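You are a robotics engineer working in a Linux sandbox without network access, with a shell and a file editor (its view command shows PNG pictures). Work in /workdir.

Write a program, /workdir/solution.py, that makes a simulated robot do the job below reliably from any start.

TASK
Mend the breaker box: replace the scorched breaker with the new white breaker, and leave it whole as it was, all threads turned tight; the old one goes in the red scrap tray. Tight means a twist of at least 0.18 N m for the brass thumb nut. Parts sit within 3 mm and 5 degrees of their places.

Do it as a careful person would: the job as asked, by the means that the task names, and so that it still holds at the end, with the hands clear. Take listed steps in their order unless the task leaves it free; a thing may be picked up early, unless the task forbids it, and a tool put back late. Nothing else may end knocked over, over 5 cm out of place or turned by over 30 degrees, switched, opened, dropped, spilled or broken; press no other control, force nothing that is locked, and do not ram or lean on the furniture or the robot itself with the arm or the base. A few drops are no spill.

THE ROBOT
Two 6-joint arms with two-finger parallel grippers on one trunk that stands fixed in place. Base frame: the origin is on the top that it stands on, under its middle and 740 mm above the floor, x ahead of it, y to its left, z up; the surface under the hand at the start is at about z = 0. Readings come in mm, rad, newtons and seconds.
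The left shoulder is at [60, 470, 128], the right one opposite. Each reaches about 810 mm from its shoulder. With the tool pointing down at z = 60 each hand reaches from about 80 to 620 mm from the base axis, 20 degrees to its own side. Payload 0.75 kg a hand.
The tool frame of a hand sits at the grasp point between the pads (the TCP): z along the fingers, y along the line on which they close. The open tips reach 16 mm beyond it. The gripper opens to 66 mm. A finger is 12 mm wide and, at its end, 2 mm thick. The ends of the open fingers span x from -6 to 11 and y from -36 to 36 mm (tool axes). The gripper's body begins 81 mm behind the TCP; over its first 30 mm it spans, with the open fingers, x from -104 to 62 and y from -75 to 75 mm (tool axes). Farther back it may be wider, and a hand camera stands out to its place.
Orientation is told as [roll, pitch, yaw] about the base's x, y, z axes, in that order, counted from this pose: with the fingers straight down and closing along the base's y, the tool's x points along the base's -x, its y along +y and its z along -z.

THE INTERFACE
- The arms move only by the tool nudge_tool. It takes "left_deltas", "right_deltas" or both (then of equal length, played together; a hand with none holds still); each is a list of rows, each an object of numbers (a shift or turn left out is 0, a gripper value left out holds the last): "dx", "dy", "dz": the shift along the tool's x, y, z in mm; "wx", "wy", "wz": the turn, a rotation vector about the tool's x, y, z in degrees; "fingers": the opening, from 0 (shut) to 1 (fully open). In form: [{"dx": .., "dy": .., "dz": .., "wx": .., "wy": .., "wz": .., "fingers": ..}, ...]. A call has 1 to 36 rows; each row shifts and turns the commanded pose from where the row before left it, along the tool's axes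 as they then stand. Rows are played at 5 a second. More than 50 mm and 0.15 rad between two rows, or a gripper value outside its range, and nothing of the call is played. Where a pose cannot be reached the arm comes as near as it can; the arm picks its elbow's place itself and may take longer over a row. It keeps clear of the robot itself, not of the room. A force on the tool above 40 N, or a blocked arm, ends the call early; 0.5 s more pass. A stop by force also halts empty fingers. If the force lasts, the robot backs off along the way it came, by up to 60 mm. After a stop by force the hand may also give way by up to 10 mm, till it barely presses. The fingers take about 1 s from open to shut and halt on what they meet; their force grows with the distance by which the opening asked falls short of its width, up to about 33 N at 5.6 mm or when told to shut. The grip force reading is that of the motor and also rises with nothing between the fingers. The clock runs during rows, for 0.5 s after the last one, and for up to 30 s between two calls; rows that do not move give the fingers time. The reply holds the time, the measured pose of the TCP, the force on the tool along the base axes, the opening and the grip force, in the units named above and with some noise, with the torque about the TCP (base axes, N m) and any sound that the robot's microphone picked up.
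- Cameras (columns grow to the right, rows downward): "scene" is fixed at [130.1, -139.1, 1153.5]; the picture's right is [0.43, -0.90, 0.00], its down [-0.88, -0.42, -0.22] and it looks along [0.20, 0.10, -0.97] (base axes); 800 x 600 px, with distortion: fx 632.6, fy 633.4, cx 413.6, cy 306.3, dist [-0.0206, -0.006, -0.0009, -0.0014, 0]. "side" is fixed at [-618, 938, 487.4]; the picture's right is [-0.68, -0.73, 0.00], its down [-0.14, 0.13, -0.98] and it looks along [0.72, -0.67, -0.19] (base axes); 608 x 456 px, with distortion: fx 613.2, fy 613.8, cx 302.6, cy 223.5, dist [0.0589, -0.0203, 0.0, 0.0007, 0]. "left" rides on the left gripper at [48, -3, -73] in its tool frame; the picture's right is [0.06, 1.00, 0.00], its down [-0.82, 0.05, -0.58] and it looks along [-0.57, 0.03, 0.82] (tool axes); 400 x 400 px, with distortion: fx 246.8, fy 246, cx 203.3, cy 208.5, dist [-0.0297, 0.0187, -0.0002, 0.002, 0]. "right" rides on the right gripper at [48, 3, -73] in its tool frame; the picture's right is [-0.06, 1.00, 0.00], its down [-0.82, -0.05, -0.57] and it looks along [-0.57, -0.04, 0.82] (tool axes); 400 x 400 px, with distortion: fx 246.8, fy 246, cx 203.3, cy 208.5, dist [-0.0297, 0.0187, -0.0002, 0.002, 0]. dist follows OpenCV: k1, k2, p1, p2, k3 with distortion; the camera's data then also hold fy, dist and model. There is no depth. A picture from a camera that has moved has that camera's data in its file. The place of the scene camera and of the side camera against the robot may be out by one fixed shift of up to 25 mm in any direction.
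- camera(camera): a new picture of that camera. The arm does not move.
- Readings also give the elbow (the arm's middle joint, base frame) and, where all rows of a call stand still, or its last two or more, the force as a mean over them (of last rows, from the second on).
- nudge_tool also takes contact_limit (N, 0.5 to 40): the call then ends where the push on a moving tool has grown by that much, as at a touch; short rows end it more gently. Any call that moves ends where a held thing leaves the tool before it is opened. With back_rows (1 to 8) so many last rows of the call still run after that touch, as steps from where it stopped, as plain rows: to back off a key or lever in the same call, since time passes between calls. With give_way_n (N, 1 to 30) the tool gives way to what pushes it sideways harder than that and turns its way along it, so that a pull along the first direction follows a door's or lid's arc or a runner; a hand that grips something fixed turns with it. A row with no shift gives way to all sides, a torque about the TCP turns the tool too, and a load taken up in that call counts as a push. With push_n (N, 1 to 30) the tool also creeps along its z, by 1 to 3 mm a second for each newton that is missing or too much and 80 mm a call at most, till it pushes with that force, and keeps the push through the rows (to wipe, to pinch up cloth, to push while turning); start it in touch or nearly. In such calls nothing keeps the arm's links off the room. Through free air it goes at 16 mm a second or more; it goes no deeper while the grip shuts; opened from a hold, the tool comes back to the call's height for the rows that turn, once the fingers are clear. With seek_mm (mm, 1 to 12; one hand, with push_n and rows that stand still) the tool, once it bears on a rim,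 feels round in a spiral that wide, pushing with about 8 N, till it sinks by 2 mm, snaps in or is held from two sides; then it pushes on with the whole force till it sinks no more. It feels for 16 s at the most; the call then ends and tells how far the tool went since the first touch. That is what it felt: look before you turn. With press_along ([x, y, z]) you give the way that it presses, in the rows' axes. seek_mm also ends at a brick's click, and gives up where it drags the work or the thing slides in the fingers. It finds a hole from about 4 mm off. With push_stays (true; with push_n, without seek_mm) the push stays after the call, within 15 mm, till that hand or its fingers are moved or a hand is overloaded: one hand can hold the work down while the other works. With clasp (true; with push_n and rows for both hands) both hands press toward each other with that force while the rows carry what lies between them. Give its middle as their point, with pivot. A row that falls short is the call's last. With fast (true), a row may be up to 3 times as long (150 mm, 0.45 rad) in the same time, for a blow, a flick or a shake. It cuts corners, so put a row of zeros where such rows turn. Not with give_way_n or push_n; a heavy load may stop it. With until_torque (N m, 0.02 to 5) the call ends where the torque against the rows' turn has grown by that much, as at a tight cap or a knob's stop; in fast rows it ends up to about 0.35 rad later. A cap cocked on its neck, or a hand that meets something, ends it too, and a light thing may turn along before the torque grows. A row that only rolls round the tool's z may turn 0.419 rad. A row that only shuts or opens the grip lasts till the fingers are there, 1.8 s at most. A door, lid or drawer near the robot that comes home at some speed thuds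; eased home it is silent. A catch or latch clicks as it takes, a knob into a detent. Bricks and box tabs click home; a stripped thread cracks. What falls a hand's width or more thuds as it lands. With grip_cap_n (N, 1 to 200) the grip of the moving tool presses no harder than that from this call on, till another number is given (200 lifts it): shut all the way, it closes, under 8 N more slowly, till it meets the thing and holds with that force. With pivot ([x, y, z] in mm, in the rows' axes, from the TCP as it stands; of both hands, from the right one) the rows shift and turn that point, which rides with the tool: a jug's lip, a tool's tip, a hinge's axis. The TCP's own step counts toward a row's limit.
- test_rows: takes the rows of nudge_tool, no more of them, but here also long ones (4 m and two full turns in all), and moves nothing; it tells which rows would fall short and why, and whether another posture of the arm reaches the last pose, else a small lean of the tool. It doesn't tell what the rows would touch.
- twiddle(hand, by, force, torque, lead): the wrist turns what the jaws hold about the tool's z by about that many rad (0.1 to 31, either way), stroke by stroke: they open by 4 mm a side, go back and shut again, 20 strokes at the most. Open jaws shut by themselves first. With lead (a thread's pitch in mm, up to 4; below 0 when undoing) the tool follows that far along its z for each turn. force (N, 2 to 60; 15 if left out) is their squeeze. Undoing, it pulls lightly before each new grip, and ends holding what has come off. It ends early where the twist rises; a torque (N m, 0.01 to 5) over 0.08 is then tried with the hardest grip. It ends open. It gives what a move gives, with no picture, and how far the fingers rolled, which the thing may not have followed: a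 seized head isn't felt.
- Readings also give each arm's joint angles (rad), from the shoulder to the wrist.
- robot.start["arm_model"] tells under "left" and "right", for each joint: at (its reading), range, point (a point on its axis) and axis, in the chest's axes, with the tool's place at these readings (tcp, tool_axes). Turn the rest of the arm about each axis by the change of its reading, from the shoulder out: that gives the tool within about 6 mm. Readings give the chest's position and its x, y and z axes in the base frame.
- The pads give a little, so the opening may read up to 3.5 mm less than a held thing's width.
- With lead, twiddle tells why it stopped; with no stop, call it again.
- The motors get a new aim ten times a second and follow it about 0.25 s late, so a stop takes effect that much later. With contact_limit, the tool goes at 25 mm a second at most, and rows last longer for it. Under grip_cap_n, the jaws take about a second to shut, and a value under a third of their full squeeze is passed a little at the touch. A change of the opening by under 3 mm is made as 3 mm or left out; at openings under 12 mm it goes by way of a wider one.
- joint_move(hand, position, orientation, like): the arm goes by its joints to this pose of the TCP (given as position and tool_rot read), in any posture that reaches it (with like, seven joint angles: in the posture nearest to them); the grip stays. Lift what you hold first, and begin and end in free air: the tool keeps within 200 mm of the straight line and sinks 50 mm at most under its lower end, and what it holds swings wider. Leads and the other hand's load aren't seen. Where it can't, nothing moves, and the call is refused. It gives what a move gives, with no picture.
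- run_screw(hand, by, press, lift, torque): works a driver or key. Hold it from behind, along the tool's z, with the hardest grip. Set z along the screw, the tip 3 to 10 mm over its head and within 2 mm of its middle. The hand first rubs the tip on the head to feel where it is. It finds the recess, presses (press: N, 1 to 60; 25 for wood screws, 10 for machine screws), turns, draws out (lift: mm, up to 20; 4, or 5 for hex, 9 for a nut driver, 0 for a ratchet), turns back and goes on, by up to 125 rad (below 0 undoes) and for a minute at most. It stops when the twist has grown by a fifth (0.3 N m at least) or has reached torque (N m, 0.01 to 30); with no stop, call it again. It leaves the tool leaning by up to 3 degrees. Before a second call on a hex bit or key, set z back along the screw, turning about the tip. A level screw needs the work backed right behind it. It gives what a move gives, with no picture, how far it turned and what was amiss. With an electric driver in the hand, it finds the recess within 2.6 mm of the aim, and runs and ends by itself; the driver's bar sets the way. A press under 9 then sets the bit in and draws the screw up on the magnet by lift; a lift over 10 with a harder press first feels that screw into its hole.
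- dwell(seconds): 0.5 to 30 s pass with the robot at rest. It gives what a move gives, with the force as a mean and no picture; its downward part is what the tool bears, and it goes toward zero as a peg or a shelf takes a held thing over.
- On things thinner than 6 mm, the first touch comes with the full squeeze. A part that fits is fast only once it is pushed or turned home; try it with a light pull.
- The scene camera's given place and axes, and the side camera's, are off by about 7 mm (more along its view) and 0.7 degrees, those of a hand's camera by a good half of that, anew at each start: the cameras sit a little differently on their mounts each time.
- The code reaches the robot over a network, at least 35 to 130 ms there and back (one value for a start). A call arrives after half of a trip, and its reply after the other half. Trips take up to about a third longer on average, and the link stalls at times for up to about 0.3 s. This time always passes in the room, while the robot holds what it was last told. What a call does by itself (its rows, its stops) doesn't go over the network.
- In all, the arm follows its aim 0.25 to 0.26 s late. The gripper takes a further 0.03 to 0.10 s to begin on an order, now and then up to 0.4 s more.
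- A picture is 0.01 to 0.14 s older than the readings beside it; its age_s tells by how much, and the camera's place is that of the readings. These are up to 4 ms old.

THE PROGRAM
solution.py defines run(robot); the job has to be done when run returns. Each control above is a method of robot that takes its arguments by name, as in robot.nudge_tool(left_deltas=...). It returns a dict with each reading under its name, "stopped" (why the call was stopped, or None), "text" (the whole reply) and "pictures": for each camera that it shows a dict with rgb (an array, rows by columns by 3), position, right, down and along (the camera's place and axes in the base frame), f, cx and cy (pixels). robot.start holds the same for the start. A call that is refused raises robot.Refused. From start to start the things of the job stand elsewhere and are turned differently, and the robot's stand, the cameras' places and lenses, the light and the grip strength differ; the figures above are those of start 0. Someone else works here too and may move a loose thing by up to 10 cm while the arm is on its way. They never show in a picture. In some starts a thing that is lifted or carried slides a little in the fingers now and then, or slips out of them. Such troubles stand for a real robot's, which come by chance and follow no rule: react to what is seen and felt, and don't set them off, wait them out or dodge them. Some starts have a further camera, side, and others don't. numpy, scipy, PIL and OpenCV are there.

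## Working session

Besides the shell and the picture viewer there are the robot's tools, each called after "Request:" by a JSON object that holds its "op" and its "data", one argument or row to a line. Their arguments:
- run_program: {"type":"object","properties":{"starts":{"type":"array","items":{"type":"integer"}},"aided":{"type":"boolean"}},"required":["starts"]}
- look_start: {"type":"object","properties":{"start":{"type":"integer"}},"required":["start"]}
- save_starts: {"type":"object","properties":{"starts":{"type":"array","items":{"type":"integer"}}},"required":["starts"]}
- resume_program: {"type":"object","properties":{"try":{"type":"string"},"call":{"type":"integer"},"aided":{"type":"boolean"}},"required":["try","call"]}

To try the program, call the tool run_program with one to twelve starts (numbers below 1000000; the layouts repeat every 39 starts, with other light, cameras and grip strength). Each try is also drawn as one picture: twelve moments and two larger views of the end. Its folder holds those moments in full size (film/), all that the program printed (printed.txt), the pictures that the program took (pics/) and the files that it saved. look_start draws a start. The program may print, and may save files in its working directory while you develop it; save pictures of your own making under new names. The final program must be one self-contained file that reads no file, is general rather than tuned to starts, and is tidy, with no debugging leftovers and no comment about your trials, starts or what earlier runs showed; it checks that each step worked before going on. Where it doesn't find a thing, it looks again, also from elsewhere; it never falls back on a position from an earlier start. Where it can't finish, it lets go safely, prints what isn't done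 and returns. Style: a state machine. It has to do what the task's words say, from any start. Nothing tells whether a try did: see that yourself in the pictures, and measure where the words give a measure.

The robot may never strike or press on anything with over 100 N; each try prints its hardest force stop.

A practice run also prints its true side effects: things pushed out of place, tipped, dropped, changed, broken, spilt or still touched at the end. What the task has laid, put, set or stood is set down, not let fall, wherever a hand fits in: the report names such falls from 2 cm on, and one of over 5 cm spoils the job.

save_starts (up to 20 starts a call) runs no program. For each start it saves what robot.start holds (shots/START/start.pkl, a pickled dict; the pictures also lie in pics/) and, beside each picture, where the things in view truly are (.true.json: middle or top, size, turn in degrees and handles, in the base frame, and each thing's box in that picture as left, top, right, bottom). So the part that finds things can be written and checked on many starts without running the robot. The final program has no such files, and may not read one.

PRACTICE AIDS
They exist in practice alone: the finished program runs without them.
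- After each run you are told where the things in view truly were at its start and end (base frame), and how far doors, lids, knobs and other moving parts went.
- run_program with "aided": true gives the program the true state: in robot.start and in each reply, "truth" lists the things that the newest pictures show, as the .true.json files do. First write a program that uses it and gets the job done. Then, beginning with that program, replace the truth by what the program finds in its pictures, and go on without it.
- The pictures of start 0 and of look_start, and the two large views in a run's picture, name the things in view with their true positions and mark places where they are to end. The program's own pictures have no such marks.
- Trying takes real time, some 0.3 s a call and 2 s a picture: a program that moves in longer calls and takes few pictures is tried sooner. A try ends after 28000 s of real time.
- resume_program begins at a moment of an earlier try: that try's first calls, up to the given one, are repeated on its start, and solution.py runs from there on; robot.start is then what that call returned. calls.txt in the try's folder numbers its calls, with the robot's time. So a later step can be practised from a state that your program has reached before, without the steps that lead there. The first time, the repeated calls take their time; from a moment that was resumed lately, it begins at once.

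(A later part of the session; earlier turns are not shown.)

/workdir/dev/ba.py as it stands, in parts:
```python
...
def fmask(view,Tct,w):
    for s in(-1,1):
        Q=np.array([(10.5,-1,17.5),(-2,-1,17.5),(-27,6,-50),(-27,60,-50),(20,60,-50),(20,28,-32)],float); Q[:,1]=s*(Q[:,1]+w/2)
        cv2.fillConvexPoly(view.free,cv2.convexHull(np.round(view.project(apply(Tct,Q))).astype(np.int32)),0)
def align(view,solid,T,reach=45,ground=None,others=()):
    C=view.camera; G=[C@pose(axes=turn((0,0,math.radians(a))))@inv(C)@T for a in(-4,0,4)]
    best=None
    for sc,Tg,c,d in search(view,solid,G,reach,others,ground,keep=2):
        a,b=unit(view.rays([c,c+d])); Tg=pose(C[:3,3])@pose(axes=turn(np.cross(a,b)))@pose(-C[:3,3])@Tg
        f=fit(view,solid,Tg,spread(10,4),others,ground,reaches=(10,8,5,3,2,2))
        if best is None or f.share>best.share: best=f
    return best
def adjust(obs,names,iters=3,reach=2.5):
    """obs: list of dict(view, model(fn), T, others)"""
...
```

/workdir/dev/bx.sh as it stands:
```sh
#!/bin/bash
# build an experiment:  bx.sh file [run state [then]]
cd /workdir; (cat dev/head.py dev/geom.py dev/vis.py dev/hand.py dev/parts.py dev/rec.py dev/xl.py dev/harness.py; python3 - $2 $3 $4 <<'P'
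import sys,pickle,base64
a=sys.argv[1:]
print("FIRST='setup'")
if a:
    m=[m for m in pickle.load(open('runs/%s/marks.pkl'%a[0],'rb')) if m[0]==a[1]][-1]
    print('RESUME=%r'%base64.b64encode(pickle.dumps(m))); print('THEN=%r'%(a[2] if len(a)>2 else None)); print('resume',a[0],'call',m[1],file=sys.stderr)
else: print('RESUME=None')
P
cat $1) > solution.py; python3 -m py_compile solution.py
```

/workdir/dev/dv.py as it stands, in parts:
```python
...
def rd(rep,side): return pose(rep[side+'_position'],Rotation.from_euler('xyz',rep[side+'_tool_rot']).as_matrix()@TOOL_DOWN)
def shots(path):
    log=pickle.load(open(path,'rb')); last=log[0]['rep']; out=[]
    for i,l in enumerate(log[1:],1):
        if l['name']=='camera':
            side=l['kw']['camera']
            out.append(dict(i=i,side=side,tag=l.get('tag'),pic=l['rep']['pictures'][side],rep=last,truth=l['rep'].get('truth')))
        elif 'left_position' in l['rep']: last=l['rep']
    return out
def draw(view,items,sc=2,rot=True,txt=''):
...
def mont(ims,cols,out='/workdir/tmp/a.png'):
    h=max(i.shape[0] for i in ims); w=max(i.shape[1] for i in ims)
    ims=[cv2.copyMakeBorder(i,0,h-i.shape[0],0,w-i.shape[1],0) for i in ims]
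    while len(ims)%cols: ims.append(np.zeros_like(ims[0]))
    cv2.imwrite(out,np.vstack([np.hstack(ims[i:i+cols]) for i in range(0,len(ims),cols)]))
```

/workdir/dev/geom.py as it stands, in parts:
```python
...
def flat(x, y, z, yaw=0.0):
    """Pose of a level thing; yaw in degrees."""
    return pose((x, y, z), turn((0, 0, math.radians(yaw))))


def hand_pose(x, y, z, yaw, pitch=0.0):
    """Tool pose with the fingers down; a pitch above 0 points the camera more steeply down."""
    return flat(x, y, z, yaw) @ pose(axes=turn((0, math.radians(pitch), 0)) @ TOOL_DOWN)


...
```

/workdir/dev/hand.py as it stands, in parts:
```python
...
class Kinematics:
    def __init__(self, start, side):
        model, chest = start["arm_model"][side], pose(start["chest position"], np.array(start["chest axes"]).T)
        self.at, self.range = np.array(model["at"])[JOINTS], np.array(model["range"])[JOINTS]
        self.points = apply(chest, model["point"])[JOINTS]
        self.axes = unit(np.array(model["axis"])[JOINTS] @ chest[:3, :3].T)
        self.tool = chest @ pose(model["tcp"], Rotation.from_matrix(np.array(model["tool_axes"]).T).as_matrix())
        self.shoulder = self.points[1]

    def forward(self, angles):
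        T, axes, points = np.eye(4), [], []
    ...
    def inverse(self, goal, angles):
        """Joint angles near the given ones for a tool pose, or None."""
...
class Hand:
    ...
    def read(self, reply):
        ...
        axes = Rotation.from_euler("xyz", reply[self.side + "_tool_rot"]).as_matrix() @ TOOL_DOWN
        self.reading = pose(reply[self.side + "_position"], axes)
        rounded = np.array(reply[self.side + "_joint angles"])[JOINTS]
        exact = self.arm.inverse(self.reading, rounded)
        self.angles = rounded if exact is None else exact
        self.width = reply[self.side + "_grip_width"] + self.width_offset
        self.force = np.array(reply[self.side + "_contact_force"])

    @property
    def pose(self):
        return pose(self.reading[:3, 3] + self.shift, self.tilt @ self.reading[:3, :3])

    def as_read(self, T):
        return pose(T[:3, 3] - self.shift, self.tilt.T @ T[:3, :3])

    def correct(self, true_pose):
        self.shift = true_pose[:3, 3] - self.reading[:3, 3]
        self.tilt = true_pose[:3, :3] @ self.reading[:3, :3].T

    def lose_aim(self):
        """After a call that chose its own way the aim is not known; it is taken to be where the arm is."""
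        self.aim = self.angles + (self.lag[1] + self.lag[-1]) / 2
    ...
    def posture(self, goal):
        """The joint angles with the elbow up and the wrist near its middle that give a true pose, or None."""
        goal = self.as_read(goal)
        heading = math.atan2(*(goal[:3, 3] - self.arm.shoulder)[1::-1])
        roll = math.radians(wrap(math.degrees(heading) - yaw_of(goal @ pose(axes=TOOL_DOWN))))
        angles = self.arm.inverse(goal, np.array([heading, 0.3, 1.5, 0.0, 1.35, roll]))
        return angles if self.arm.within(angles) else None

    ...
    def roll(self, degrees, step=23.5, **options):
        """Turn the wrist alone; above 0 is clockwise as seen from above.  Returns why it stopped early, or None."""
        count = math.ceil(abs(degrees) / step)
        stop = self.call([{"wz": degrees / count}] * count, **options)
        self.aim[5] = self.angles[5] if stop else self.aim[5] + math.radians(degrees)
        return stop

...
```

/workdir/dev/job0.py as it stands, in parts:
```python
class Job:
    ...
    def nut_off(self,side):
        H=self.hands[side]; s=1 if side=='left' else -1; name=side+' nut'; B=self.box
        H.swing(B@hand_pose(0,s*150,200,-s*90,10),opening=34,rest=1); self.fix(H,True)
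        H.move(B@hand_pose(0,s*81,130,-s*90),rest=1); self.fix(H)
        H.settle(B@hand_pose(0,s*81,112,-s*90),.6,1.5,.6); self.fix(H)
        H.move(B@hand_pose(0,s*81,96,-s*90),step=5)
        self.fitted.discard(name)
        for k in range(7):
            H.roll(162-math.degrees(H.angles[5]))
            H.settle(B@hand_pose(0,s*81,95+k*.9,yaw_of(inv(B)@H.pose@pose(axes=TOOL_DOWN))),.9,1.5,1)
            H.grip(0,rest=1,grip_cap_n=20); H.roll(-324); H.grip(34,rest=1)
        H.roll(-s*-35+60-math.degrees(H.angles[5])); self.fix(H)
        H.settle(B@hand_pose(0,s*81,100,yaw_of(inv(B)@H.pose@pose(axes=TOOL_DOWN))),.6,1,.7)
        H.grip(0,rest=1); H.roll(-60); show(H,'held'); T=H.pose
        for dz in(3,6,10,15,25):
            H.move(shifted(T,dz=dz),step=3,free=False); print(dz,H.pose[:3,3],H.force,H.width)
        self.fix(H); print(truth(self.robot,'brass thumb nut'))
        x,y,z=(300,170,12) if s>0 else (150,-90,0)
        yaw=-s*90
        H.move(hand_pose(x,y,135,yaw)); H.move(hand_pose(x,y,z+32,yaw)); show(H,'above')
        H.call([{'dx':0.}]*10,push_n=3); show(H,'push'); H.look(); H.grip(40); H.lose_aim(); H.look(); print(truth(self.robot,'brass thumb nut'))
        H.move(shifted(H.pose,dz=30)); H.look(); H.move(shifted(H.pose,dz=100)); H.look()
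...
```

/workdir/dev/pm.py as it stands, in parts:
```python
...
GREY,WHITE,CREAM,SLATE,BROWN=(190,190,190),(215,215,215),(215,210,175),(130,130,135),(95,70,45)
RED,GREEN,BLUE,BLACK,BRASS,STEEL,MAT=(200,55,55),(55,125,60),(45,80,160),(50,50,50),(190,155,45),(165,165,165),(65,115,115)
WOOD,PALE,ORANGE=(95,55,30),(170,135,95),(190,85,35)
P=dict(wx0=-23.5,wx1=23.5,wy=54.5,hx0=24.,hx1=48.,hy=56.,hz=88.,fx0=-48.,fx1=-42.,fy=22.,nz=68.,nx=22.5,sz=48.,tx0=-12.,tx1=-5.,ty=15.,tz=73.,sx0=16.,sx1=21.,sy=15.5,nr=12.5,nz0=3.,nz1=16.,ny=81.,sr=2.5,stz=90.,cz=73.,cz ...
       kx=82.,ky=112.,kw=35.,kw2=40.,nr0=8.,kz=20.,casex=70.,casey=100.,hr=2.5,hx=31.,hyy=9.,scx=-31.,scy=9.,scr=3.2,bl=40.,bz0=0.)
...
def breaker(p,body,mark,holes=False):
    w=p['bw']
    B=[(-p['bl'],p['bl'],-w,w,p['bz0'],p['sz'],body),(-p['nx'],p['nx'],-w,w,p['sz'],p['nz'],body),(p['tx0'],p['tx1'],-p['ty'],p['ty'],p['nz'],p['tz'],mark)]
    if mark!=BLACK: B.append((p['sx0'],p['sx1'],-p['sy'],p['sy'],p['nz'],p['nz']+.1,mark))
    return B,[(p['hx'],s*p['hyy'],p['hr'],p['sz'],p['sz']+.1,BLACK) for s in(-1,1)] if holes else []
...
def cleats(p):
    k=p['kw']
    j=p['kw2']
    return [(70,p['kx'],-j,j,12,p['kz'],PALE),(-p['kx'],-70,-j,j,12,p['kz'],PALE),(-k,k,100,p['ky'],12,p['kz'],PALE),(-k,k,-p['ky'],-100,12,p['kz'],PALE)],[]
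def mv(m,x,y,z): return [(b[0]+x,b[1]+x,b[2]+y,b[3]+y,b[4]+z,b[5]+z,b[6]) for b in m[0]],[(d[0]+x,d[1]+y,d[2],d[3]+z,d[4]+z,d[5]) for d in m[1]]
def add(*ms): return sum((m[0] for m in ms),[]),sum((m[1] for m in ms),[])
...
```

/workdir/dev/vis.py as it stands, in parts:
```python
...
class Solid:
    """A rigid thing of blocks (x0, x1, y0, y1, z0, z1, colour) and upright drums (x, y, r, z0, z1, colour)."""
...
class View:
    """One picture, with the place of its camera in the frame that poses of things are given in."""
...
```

```bash
cd /workdir; cat > tmp/t.py <<'E'
exec(open('/workdir/dev/dv.py').read()); exec(open('/workdir/dev/hand.py').read())
log=pickle.load(open('runs/009_start2/log.pkl','rb'))
class F: start=log[0]['rep']
H=Hand(F,'left'); g=hand_pose(318,105,200,-90,10)
print(H.angles,H.arm.at,H.arm.range.T,H.arm.axes, H.arm.points)
print(H.arm.inverse(g,np.array([-.95,0.3,1.5,0,1.35,.6])))
for z in (100,150,200,250):
  print(z,[ (r,None if (q:=H.posture(hand_pose(60+r,470,z,0))) is None else np.round(q[[1,2,4]],2).tolist()) for r in (200,300,400,450,500,550)])
E
python3 tmp/t.py
```

```text
[1.09 0.58 0.6  0.   1.99 1.08] [1.09 0.58 0.6  0.   1.98 1.08] [[-3.05 -1.82  0.03 -3.05 -1.83 -3.05]
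 [ 3.05  1.22  3.11  3.05  2.2   3.05]] [[ 0.    0.   -1.  ]
 [ 0.89  0.46  0.  ]
 [ 0.89  0.46  0.  ]
 [-0.43  0.82 -0.39]
 [ 0.89  0.46 -0.  ]
 [ 0.01 -0.02  1.  ]] [[ 60.1 470.   79.9]
 [ 60.1 470.  127.9]
 [159.2 281.3 347.3]
 [244.9 117.9 424.4]
 [287.8  36.2 462.9]
 [286.8  37.7 358.2]]
[ 1.    0.42  1.09 -0.1   1.78 -0.59]
100 [(200, [-0.44, 2.44, 1.14]), (300, [-0.09, 2.12, 1.11]), (400, [0.21, 1.73, 1.2]), (450, [0.37, 1.5, 1.28]), (500, [0.54, 1.22, 1.39]), (550, [0.76, 0.82, 1.56])]
150 [(200, [-0.5, 2.31, 1.34]), (300, [-0.16, 2.01, 1.29]), (400, [0.16, 1.63, 1.35]), (450, [0.33, 1.39, 1.43]), (500, [0.52, 1.09, 1.54]), (550, [0.79, 0.61, 1.75])]
200 [(200, [-0.53, 2.16, 1.51]), (300, [-0.19, 1.87, 1.46]), (400, [0.14, 1.49, 1.51]), (450, [0.32, 1.24, 1.59]), (500, [0.53, 0.9, 1.72]), (550, None)]
250 [(200, [-0.52, 1.99, 1.68]), (300, [-0.19, 1.71, 1.62]), (400, [0.14, 1.32, 1.68]), (450, [0.34, 1.04, 1.77]), (500, [0.61, 0.58, 1.95]), (550, None)]
```

```bash
cd /workdir; python3 - <<'E'
s=open('dev/hand.py').read()
s=s.replace('''        self.shoulder = self.points[1]
''','''        self.shoulder = self.points[1]
        self.mirror = np.sign(self.axes[0, 2])                # the sense of the first and the last joint
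''')
s=s.replace('''np.array([heading, 0.3, 1.5, 0.0, 1.35, roll]))''','''np.array([self.arm.mirror * heading, 0.3, 1.5, 0.0, 1.35, self.arm.mirror * roll]))''')
s=s.replace('''self.aim[5] + math.radians(degrees)''','''self.aim[5] + self.arm.mirror * math.radians(degrees)''')
s=s.replace('''    def as_read(self, T):''','''    @property
    def wrist(self):
        """The roll of the wrist in degrees, clockwise as seen from above."""
        return self.arm.mirror * math.degrees(self.angles[5])

    def as_read(self, T):''')
open('dev/hand.py','w').write(s)
s=open('dev/job0.py').read()
s=s.replace('math.degrees(H.angles[5])','H.wrist').replace('-s*-35+60','s*35+60')
open('dev/job0.py','w').write(s)
E
python3 - <<'E'
exec(open('/workdir/dev/dv.py').read()); exec(open('/workdir/dev/hand.py').read())
log=pickle.load(open('/workdir/runs/009_start2/log.pkl','rb'))
class F: start=log[0]['rep']
for s in('left','right'):
    H=Hand(F,s); print(H.arm.mirror,H.arm.axes[5]@H.arm.tool[:3,2], H.posture(hand_pose(318,105 if s=='left' else -195,200,-90*H.arm.mirror*-1,10)))
E
dev/bx.sh dev/job0.py
```

```text
-1.0 -0.9999996517396488 [ 1.    0.42  1.09 -0.1   1.78 -0.59]
1.0 0.9999996772985231 [ 0.88  0.15  1.48 -0.11  1.64 -0.7 ]
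```

Request:
{"op": "run_program", "data": {
  "starts": [2],
  "aided": true
}}

```text
start 2: the program ran to its end; ended at 320 s after 241 calls; force stops 0; side effects: none; picture: runs/010_start2/film.png
truly, at the start (base frame, mm): grey breaker cover middle [318.0, -45.0, 67.0], turned -90.0 degrees; grey main switch middle [318.0, -9.0, 57.0], turned -90.0 degrees; new white breaker middle [360.0, -208.0, 49.0], turned -170.0 degrees; cream lighting breaker middle [318.0, -81.0, 57.0], turned -90.0 degrees; orange busbar middle [349.0, -45.0, 70.0], turned -90.0 degrees; brass thumb nut middle [318.0, 36.0, 81.0], turned -90.0 degrees; brass thumb nut middle [318.0, -126.0, 81.0], turned -90.0 degrees; scorched breaker middle [318.0, -45.0, 57.0], turned -90.0 degrees; red scrap tray inside top [428.0, -365.0, 16.0], turned -90.0 degrees; wooden breaker case middle [318.0, -45.0, 51.0], turned -90.0 degrees; teal kit board middle [358.0, -45.0, 19.0], turned -90.0 degrees; red scrap tray middle [428.0, -365.0, 30.0], turned -90.0 degrees; fuse board leaflet middle [636.0, 120.0, 133.0], turned -90.0 degrees; breaker box leaflet middle [636.0, -320.0, 133.0], turned -90.0 degrees
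truly, at the end (base frame, mm): grey breaker cover middle [106.0, -237.0, 24.0], turned -88.0 degrees; grey main switch middle [317.0, -9.0, 57.0], turned -90.0 degrees; new white breaker middle [360.0, -208.0, 49.0], turned -169.0 degrees; cream lighting breaker middle [317.0, -81.0, 57.0], turned -90.0 degrees; orange busbar middle [348.0, -44.0, 70.0], turned -90.0 degrees; brass thumb nut middle [295.0, 172.0, 20.0], turned 76.0 degrees; brass thumb nut middle [153.0, -90.0, 8.0], turned 86.0 degrees; scorched breaker middle [317.0, -45.0, 57.0], turned -90.0 degrees; red scrap tray inside top [428.0, -365.0, 16.0], turned -90.0 degrees; green t-shirt middle [277.0, 507.0, 29.0], its own corners (two of the hem, then the upper outer ends) [[191.0, 506.0, 6.0], [275.0, 474.0, 18.0], [254.0, 606.0, 5.0], [261.0, 433.0, 5.0]], the middle of its top edge [343.0, 594.0, 7.0], 19% lying open; blue wash tub middle [404.0, 510.0, 25.0], turned -90.0 degrees; red scrap tray middle [428.0, -365.0, 30.0], turned -90.0 degrees; breaker box leaflet middle [636.0, -320.0, 133.0], turned -90.0 degrees
[ 0.04 -0.03 85.13] f [-4.7 -4.4  1.4] tq [0.16, -0.15, 0.01] w 25.1 g 18.6 {'stopped': None, 'time_s': 216.6}
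3 [ 318.84 -125.32  102.92] [ 0.  -0.7 -6.5] 25.125281135800435
6 [ 318.94 -125.32  105.72] [ 6.7  9.2 -0.4] 25.125281135800435
10 [ 318.94 -125.42  109.62] [ 0.1  0.4 -6.7] 25.125281135800435
15 [ 319.34 -124.62  115.52] [ 0.8  0.7 -5.9] 25.125281135800435
25 [ 319.44 -124.42  125.72] [-0.6  0.9 -4.5] 25.125281135800435
fix 0.70 [ 2.45 -1.81 -1.51] [-1.43 -1.27 -2.04]
[([295.0, 172.0, 20.0], 76.0, 0), ([319.0, -124.0, 113.0], 72.0, 1)]
above [152.75 -89.51  30.39] [-0.16  0.53 89.98] f [0.8 1.4 2.9] tq [-0.17, -0.01, 0.04] w 24.7 g 18.0 {'stopped': None, 'time_s': 224.3}
push [152.85 -89.11  21.09] [-0.27  0.36 90.1 ] f [0.1 0.6 6.8] tq [-0.15, -0.02, 0.04] w 24.3 g 17.2 {'stopped': None, 'time_s': 226.8}
[([295.0, 172.0, 20.0], 76.0, 0), ([153.0, -90.0, 8.0], 86.0, 0)]
== cover_off 162
fix 0.81 [ 2.76 -0.81 -1.9 ] [-1.27 -1.81 -2.33]
fix 0.72 [ 2.43 -1.31 -2.17] [-1.08 -1.89 -2.08]
fix 0.61 [ 2.65 -1.21 -1.47] [-1.52 -1.67 -1.96]
at fin [268.45 -46.51  93.93] [ 0.09  0.36 90.47] f [ 3.2  6.6 -2.3] tq [-0.18, 0.02, -0.01] w 26.2 g 0.1 {'stopped': None, 'time_s': 249.6}
shut [268.55 -46.01  95.53] [-0.03  0.19 90.47] f [ 0.9  2.  -0.7] tq [0.22, -0.02, -0.02] w 9.1 g 31.0 {'stopped': None, 'time_s': 251.1}
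3 [268.35 -46.31  98.33] [-1.7 -2.3 -6.5] 9.125281135800432
[([318.0, -45.0, 70.0], -90.0, 0)] [([317.0, -45.0, 51.0], -90.0, 0)]
6 [268.15 -46.51 100.83] [-0.3 -1.5 -6.6] 9.125281135800432
[([317.0, -45.0, 72.0], -90.0, 1)] [([317.0, -45.0, 51.0], -90.0, 0)]
10 [268.35 -46.41 103.93] [ 3.9  7.4 -4. ] 9.125281135800432
[([318.0, -45.0, 76.0], -90.0, 0)] [([317.0, -45.0, 51.0], -90.0, 0)]
15 [267.95 -46.61 107.03] [ 0.1  0.9 -6.3] 9.125281135800432
[([317.0, -45.0, 79.0], -90.0, 0)] [([317.0, -45.0, 51.0], -90.0, 0)]
25 [267.75 -46.31 118.43] [ 0.7 -0.6 -6.3] 9.125281135800432
[([318.0, -44.0, 90.0], -90.0, 0)] [([317.0, -45.0, 51.0], -90.0, 0)]
40 [268.15 -46.01 132.63] [ 0.3  0.6 -6.8] 9.125281135800432
[([318.0, -44.0, 104.0], -90.0, 0)] [([317.0, -45.0, 51.0], -90.0, 0)]
62 [268.35 -46.11 154.33] [ 0.4  1.3 -6.4] 9.125281135800432
[([318.0, -44.0, 126.0], -90.0, 0)] [([317.0, -45.0, 51.0], -90.0, 0)]
push [  54.25 -241.01   56.23] [ 0.23 -0.7  91.36] f [-0.4  1.6  4.8] tq [-0.39, -0.13, 0.03] w 9.1 g 31.9 {'stopped': None, 'time_s': 268.9, 'hardest press of base, trunk or arm so far': '38 N'}
[([106.0, -237.0, 24.0], -88.0, 0)]
== survey 213
```

```bash
cd /workdir; cat > tmp/t.py <<'E'
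exec(open('/workdir/dev/dv.py').read())
log=pickle.load(open('runs/010_start2/log.pkl','rb'))
last=None
for i,l in enumerate(log):
    h=l['rep'].get('hardest press of base, trunk or arm so far')
    if 'right_position' in l['rep']:
        if h!=last or 198<i<206: print(i,h,l['rep']['right_position'],l['rep']['right_elbow'],l['rep']['right_joint angles'],l['rep']['right_contact_force'],l['rep']['stopped'])
        last=h
sh=shots('runs/010_start2/log.pkl')
mont([draw(View(s['pic']),[],sc=1,txt=str(s['i'])) for s in sh if s['tag']=='open' and s['side']!='scene'][:16],4)
E
python3 tmp/t.py
```

```text
200 None [265.7, -44.9, 155.8] [137.9, -316.0, 379.9] [1.105, 0.405, 0.0, 1.25, 0.038, 1.485, -0.518] [0.4, 1.3, -6.4] None
202 None [61.6, -236.6, 156.8] [58.1, -531.9, 427.0] [1.534, -0.401, 0.0, 2.213, 0.037, 1.309, -0.065] [3.6, 18.0, -2.3] None
204 38 N [52.7, -240.2, 66.4] [60.0, -497.1, 433.1] [1.573, -0.284, 0.0, 2.445, 0.042, 0.944, -0.079] [-0.2, 0.9, 2.8] None
212 43 N [51.3, -240.6, 141.3] [61.0, -533.9, 427.1] [1.583, -0.405, 0.0, 2.269, 0.031, 1.25, -0.056] [-1.3, 1.8, 2.3] stopped in row 3 (right hand): the arm was blocked (upper arm on something outside); the commanded pose is now the measured one
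```

View /workdir/tmp/a.png

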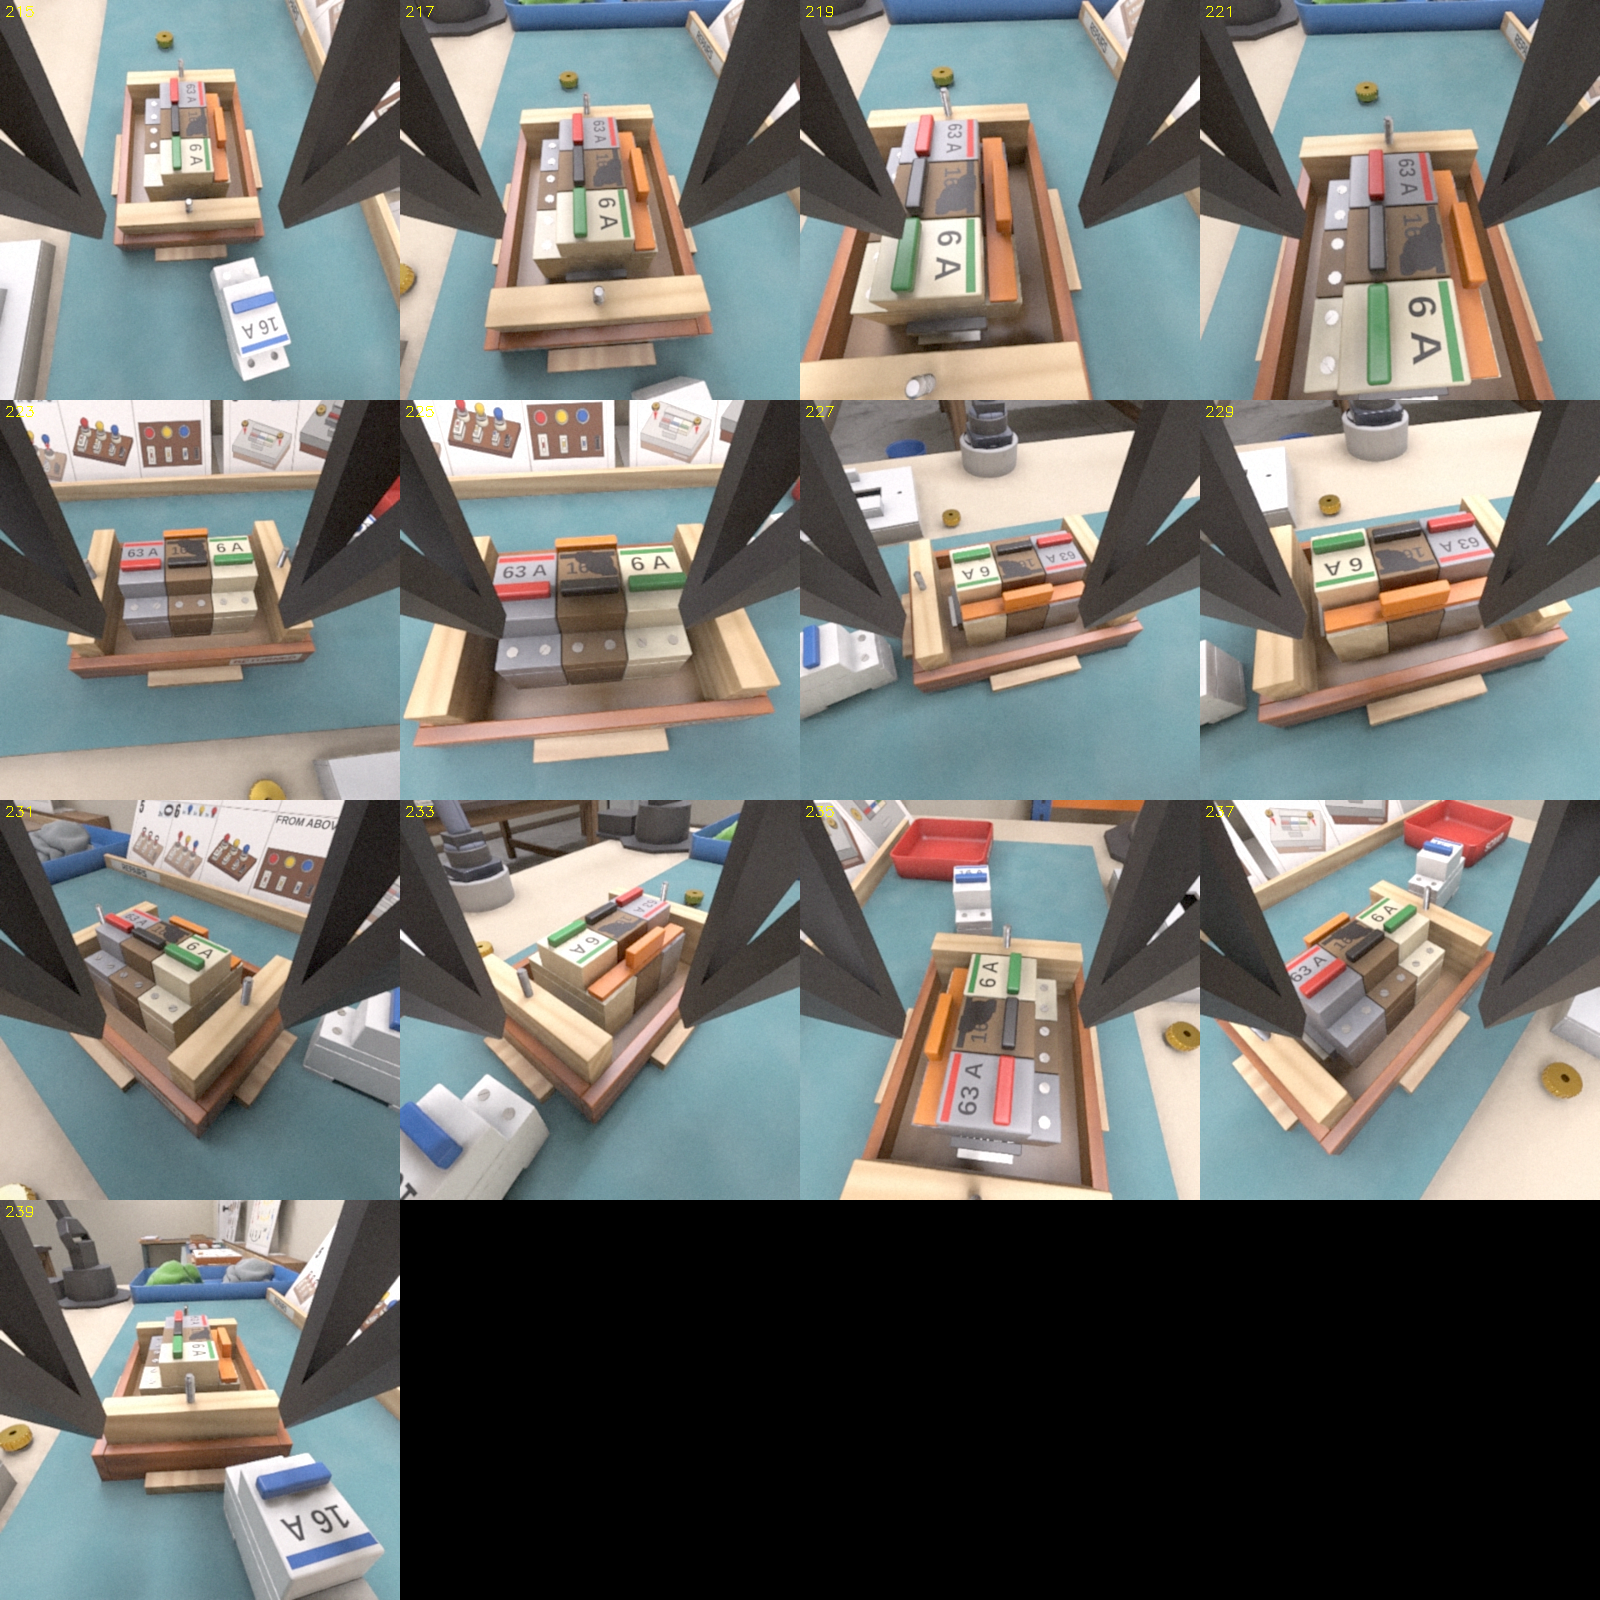

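View /workdir/runs/010_start2/film.png

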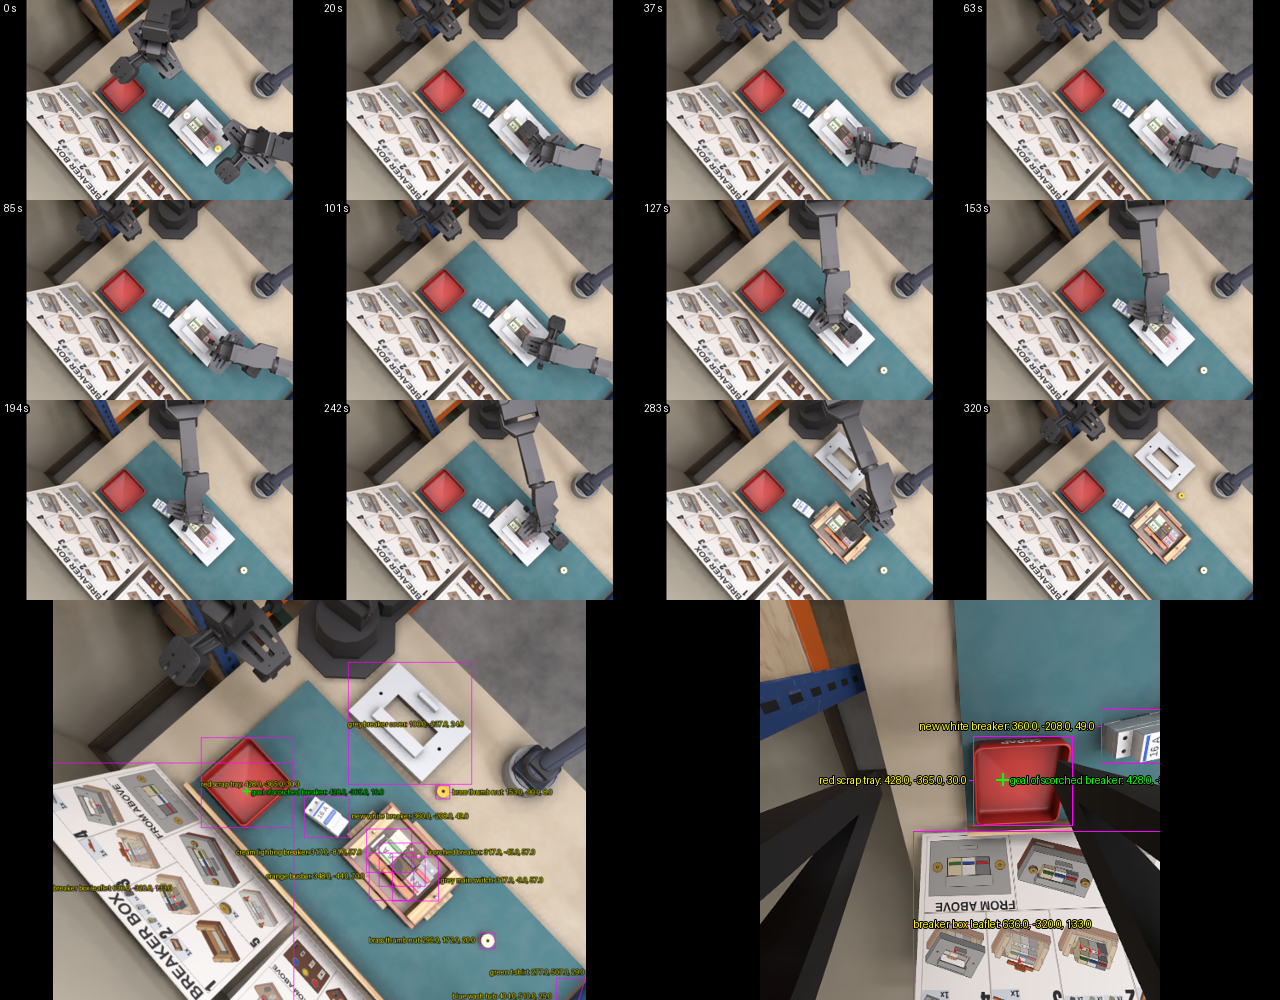

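```bash
cd /workdir; cat > tmp/t.py <<'E'
exec(open('/workdir/dev/dv.py').read())
sh={s['i']:s for s in shots('runs/010_start2/log.pkl')}
mont([draw(View(sh[i]['pic']),[],sc=2,txt=str(i)) for i in (219,229,233,235)],2)
E
python3 tmp/t.py
```

```text
(no output)
```

View /workdir/tmp/a.png

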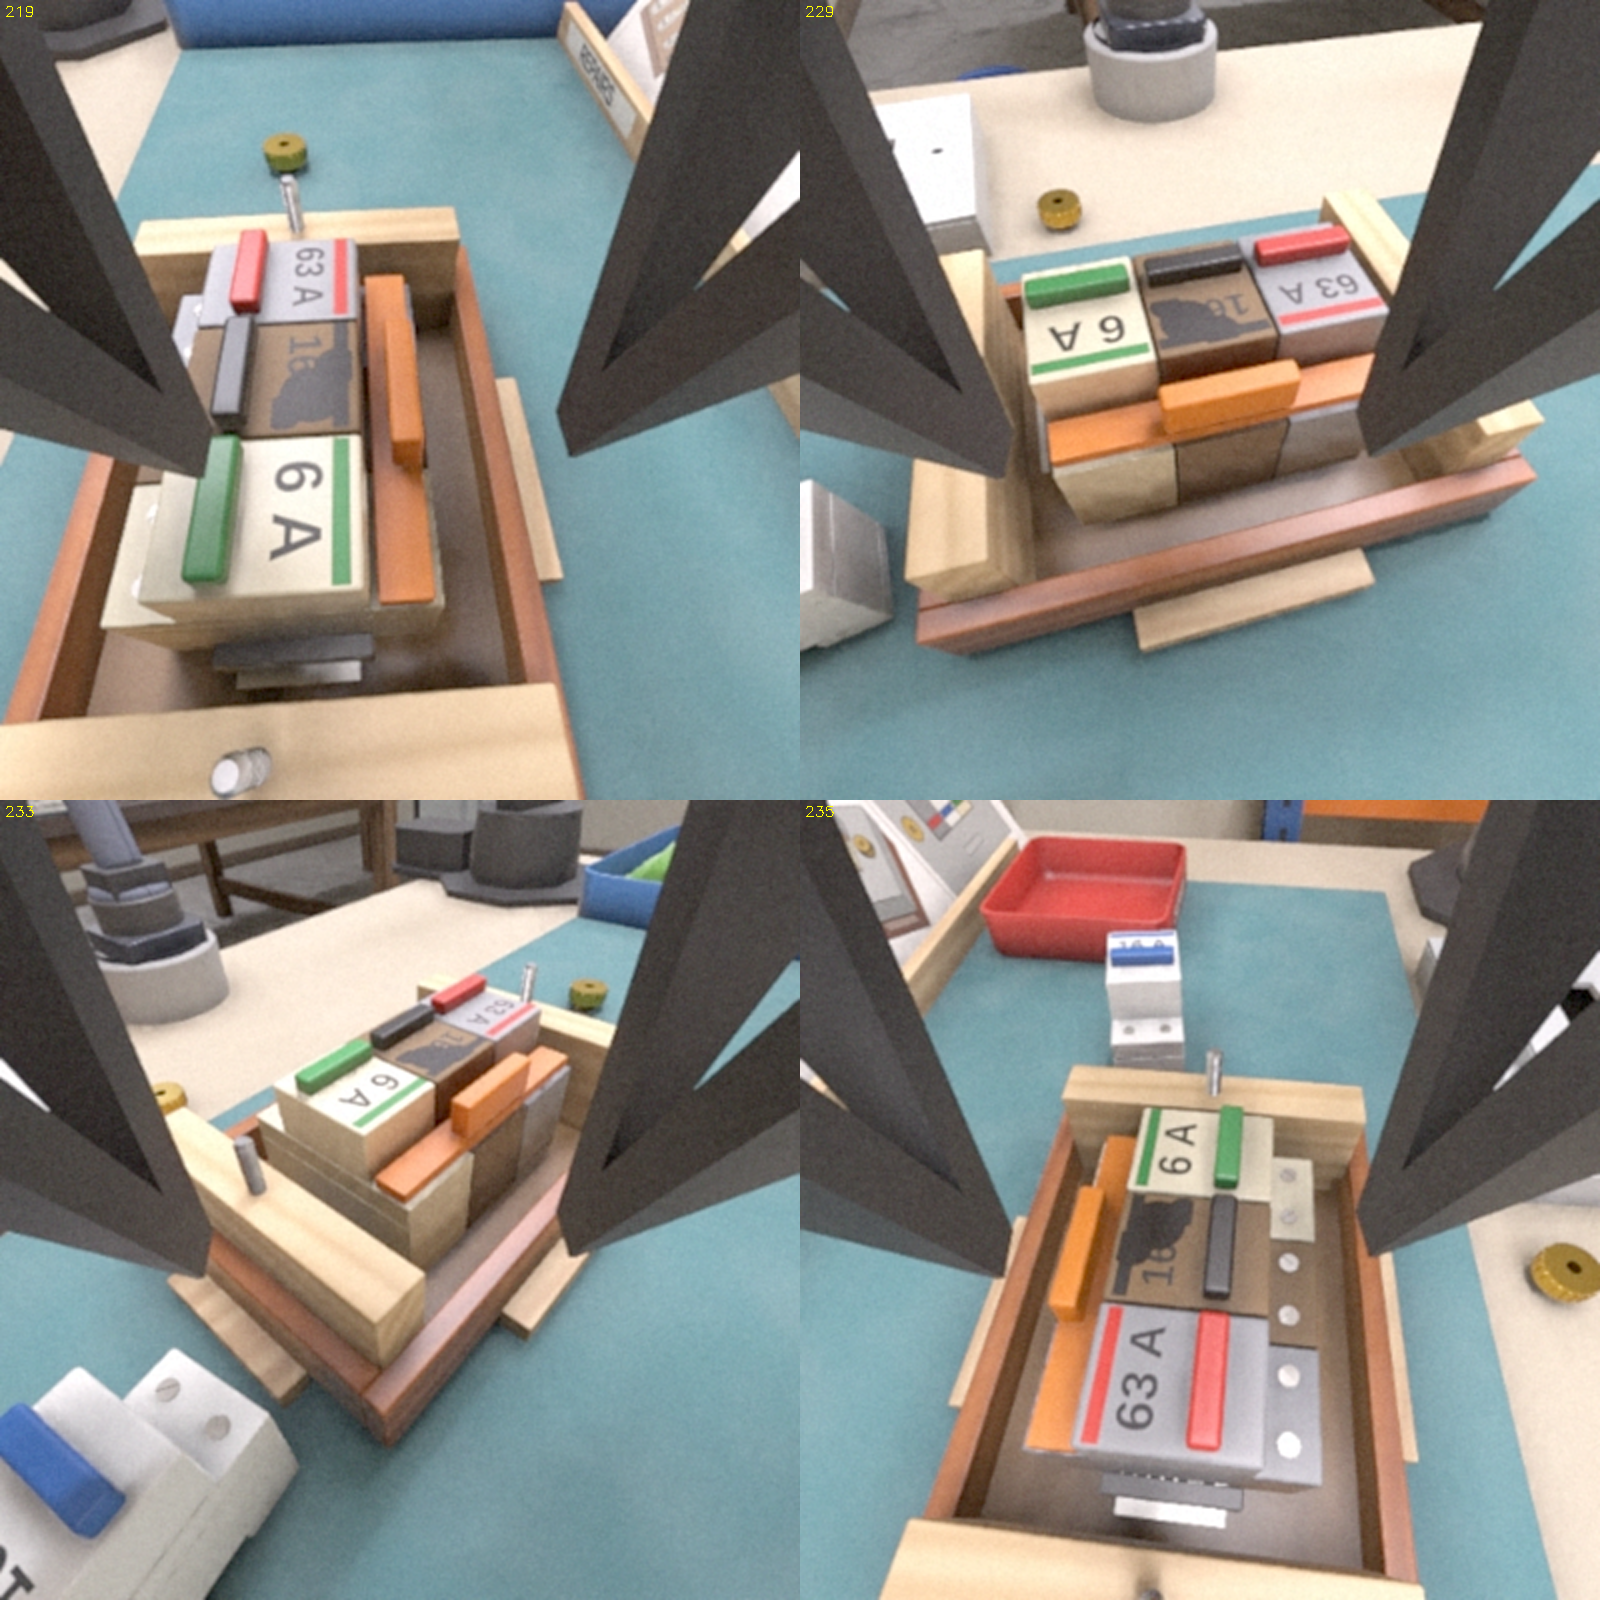

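```bash
cd /workdir; cat >> dev/pm.py <<'E'
REDWOOD,BEAM=(150,85,60),(215,180,125)
P.update(wz=40.,wix=62.,wiy=92.,bmx=66.,bm0=71.,bm1=91.,bmz=70.,ux0=25.,ux1=37.,uy=53.,uz0=64.,uz1=68.,gx0=32.,gx1=38.,gy=20.,gz=84.,flz=18.,cx_=70.,cy_=100.,srr=2.5)
def case(p):
    X,Y,z=p['cx_'],p['cy_'],p['wz']
    return [(p['wix'],X,-Y,Y,12,z,REDWOOD),(-X,-p['wix'],-Y,Y,12,z,REDWOOD),(-p['wix'],p['wix'],p['wiy'],Y,12,z,REDWOOD),(-p['wix'],p['wix'],-Y,-p['wiy'],12,z,REDWOOD),(-p['wix'],p['wix'],-p['wiy'],p['wiy'],12,p['flz'],WOOD),
      (-p['bmx'],p['bmx'],p['bm0'],p['bm1'],18,p['bmz'],BEAM),(-p['bmx'],p['bmx'],-p['bm1'],-p['bm0'],18,p['bmz'],BEAM)],[(0,s*p['ny'],p['srr'],p['bmz'],p['stz'],STEEL) for s in(-1,1)]
def busbar(p): return [(p['ux0'],p['ux1'],-p['uy'],p['uy'],p['uz0'],p['uz1'],ORANGE),(p['gx0'],p['gx1'],-p['gy'],p['gy'],p['uz1'],p['gz'],ORANGE)],[]
def opened(p): return add(case(p),busbar(p),cleats(p),mv(breaker(p,SLATE,RED),0,p['by'],20),mv(breaker(p,BROWN,BLACK),0,0,20),mv(breaker(p,CREAM,GREEN),0,-p['by'],20))
E
cat > tmp/t.py <<'E'
exec(open('/workdir/dev/ba.py').read())
marks=pickle.load(open('runs/010_start2/marks.pkl','rb')); d,hs=pickle.loads(marks[-1][2]); M=hs['right']['mount']
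B=flat(318,-45,0); obs=[]
S=Solid(*opened(P))
for s in shots('runs/010_start2/log.pkl'):
    if s['tag']!='open' or s['side']=='scene': continue
    R=rd(s['rep'],'right'); v=View(s['pic'],R@M); fmask(v,R,s['rep']['right_grip_width'])
    f=align(v,S,B); print(s['i'],'%.2f'%f.share,end=' '); obs.append(dict(view=v,model=opened,T=f.pose))
names='wz wix wiy bmx bm0 bm1 bmz ux0 ux1 uy uz1 gx0 gx1 gy gz flz cx_ cy_ srr kx ky kz'.split()
for r in (6,5,4,3,2.5,2): adjust(obs,names,iters=2,reach=r)
S=Solid(*opened(P))
mont([draw(o['view'],[(S,o['T'])],sc=2) for o in (obs[1],obs[2],obs[5],obs[7])],2)
pickle.dump(P,open('tmp/P2.pkl','wb'))
E
python3 tmp/t.py
```

```text
215 0.75 217 0.69 219 0.64 221 0.72 223 0.71 225 0.66 227 0.73 229 0.60 231 0.67 233 0.60 235 0.72 237 0.74 239 0.68 wz=41.60 wix=61.44 wiy=91.67 bmx=64.77 bm0=71.10 bm1=90.83 bmz=68.68 ux0=24.87 ux1=37.70 uy=52.79 uz1=69.19 gx0=30.08 gx1=37.60 gy=19.54 gz=83.14 flz=18.83 cx_=69.62 cy_=99.56 srr=2.16 kx=82.20 ky=112.79 kz=20.18 | share 0.78
wz=41.56 wix=61.46 wiy=91.41 bmx=64.18 bm0=71.10 bm1=90.83 bmz=68.67 ux0=24.82 ux1=37.67 uy=52.79 uz1=69.09 gx0=30.06 gx1=37.58 gy=19.54 gz=83.13 flz=18.73 cx_=69.66 cy_=99.61 srr=2.03 kx=82.30 ky=112.92 kz=20.73 | share 0.78
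wz=41.55 wix=61.49 wiy=91.07 bmx=63.61 bm0=71.13 bm1=90.89 bmz=68.63 ux0=24.83 ux1=37.66 uy=52.83 uz1=69.04 gx0=30.07 gx1=37.60 gy=19.55 gz=83.13 flz=18.74 cx_=69.71 cy_=99.64 srr=2.02 kx=82.31 ky=112.94 kz=20.86 | share 0.78
wz=41.55 wix=61.49 wiy=91.11 bmx=63.24 bm0=71.13 bm1=90.92 bmz=68.63 ux0=24.86 ux1=37.68 uy=52.84 uz1=69.02 gx0=30.07 gx1=37.61 gy=19.55 gz=83.14 flz=18.79 cx_=69.73 cy_=99.68 srr=2.00 kx=82.32 ky=112.93 kz=20.95 | share 0.78
wz=41.56 wix=61.49 wiy=91.15 bmx=62.86 bm0=71.14 bm1=90.94 bmz=68.62 ux0=24.86 ux1=37.67 uy=52.85 uz1=68.98 gx0=30.07 gx1=37.62 gy=19.55 gz=83.15 flz=18.85 cx_=69.75 cy_=99.71 srr=2.00 kx=82.33 ky=112.91 kz=21.05 | share 0.78
wz=41.58 wix=61.46 wiy=91.18 bmx=62.52 bm0=71.15 bm1=90.95 bmz=68.62 ux0=24.87 ux1=37.67 uy=52.88 uz1=68.96 gx0=30.07 gx1=37.63 gy=19.56 gz=83.16 flz=18.94 cx_=69.76 cy_=99.73 srr=2.00 kx=82.34 ky=112.87 kz=21.12 | share 0.79
```

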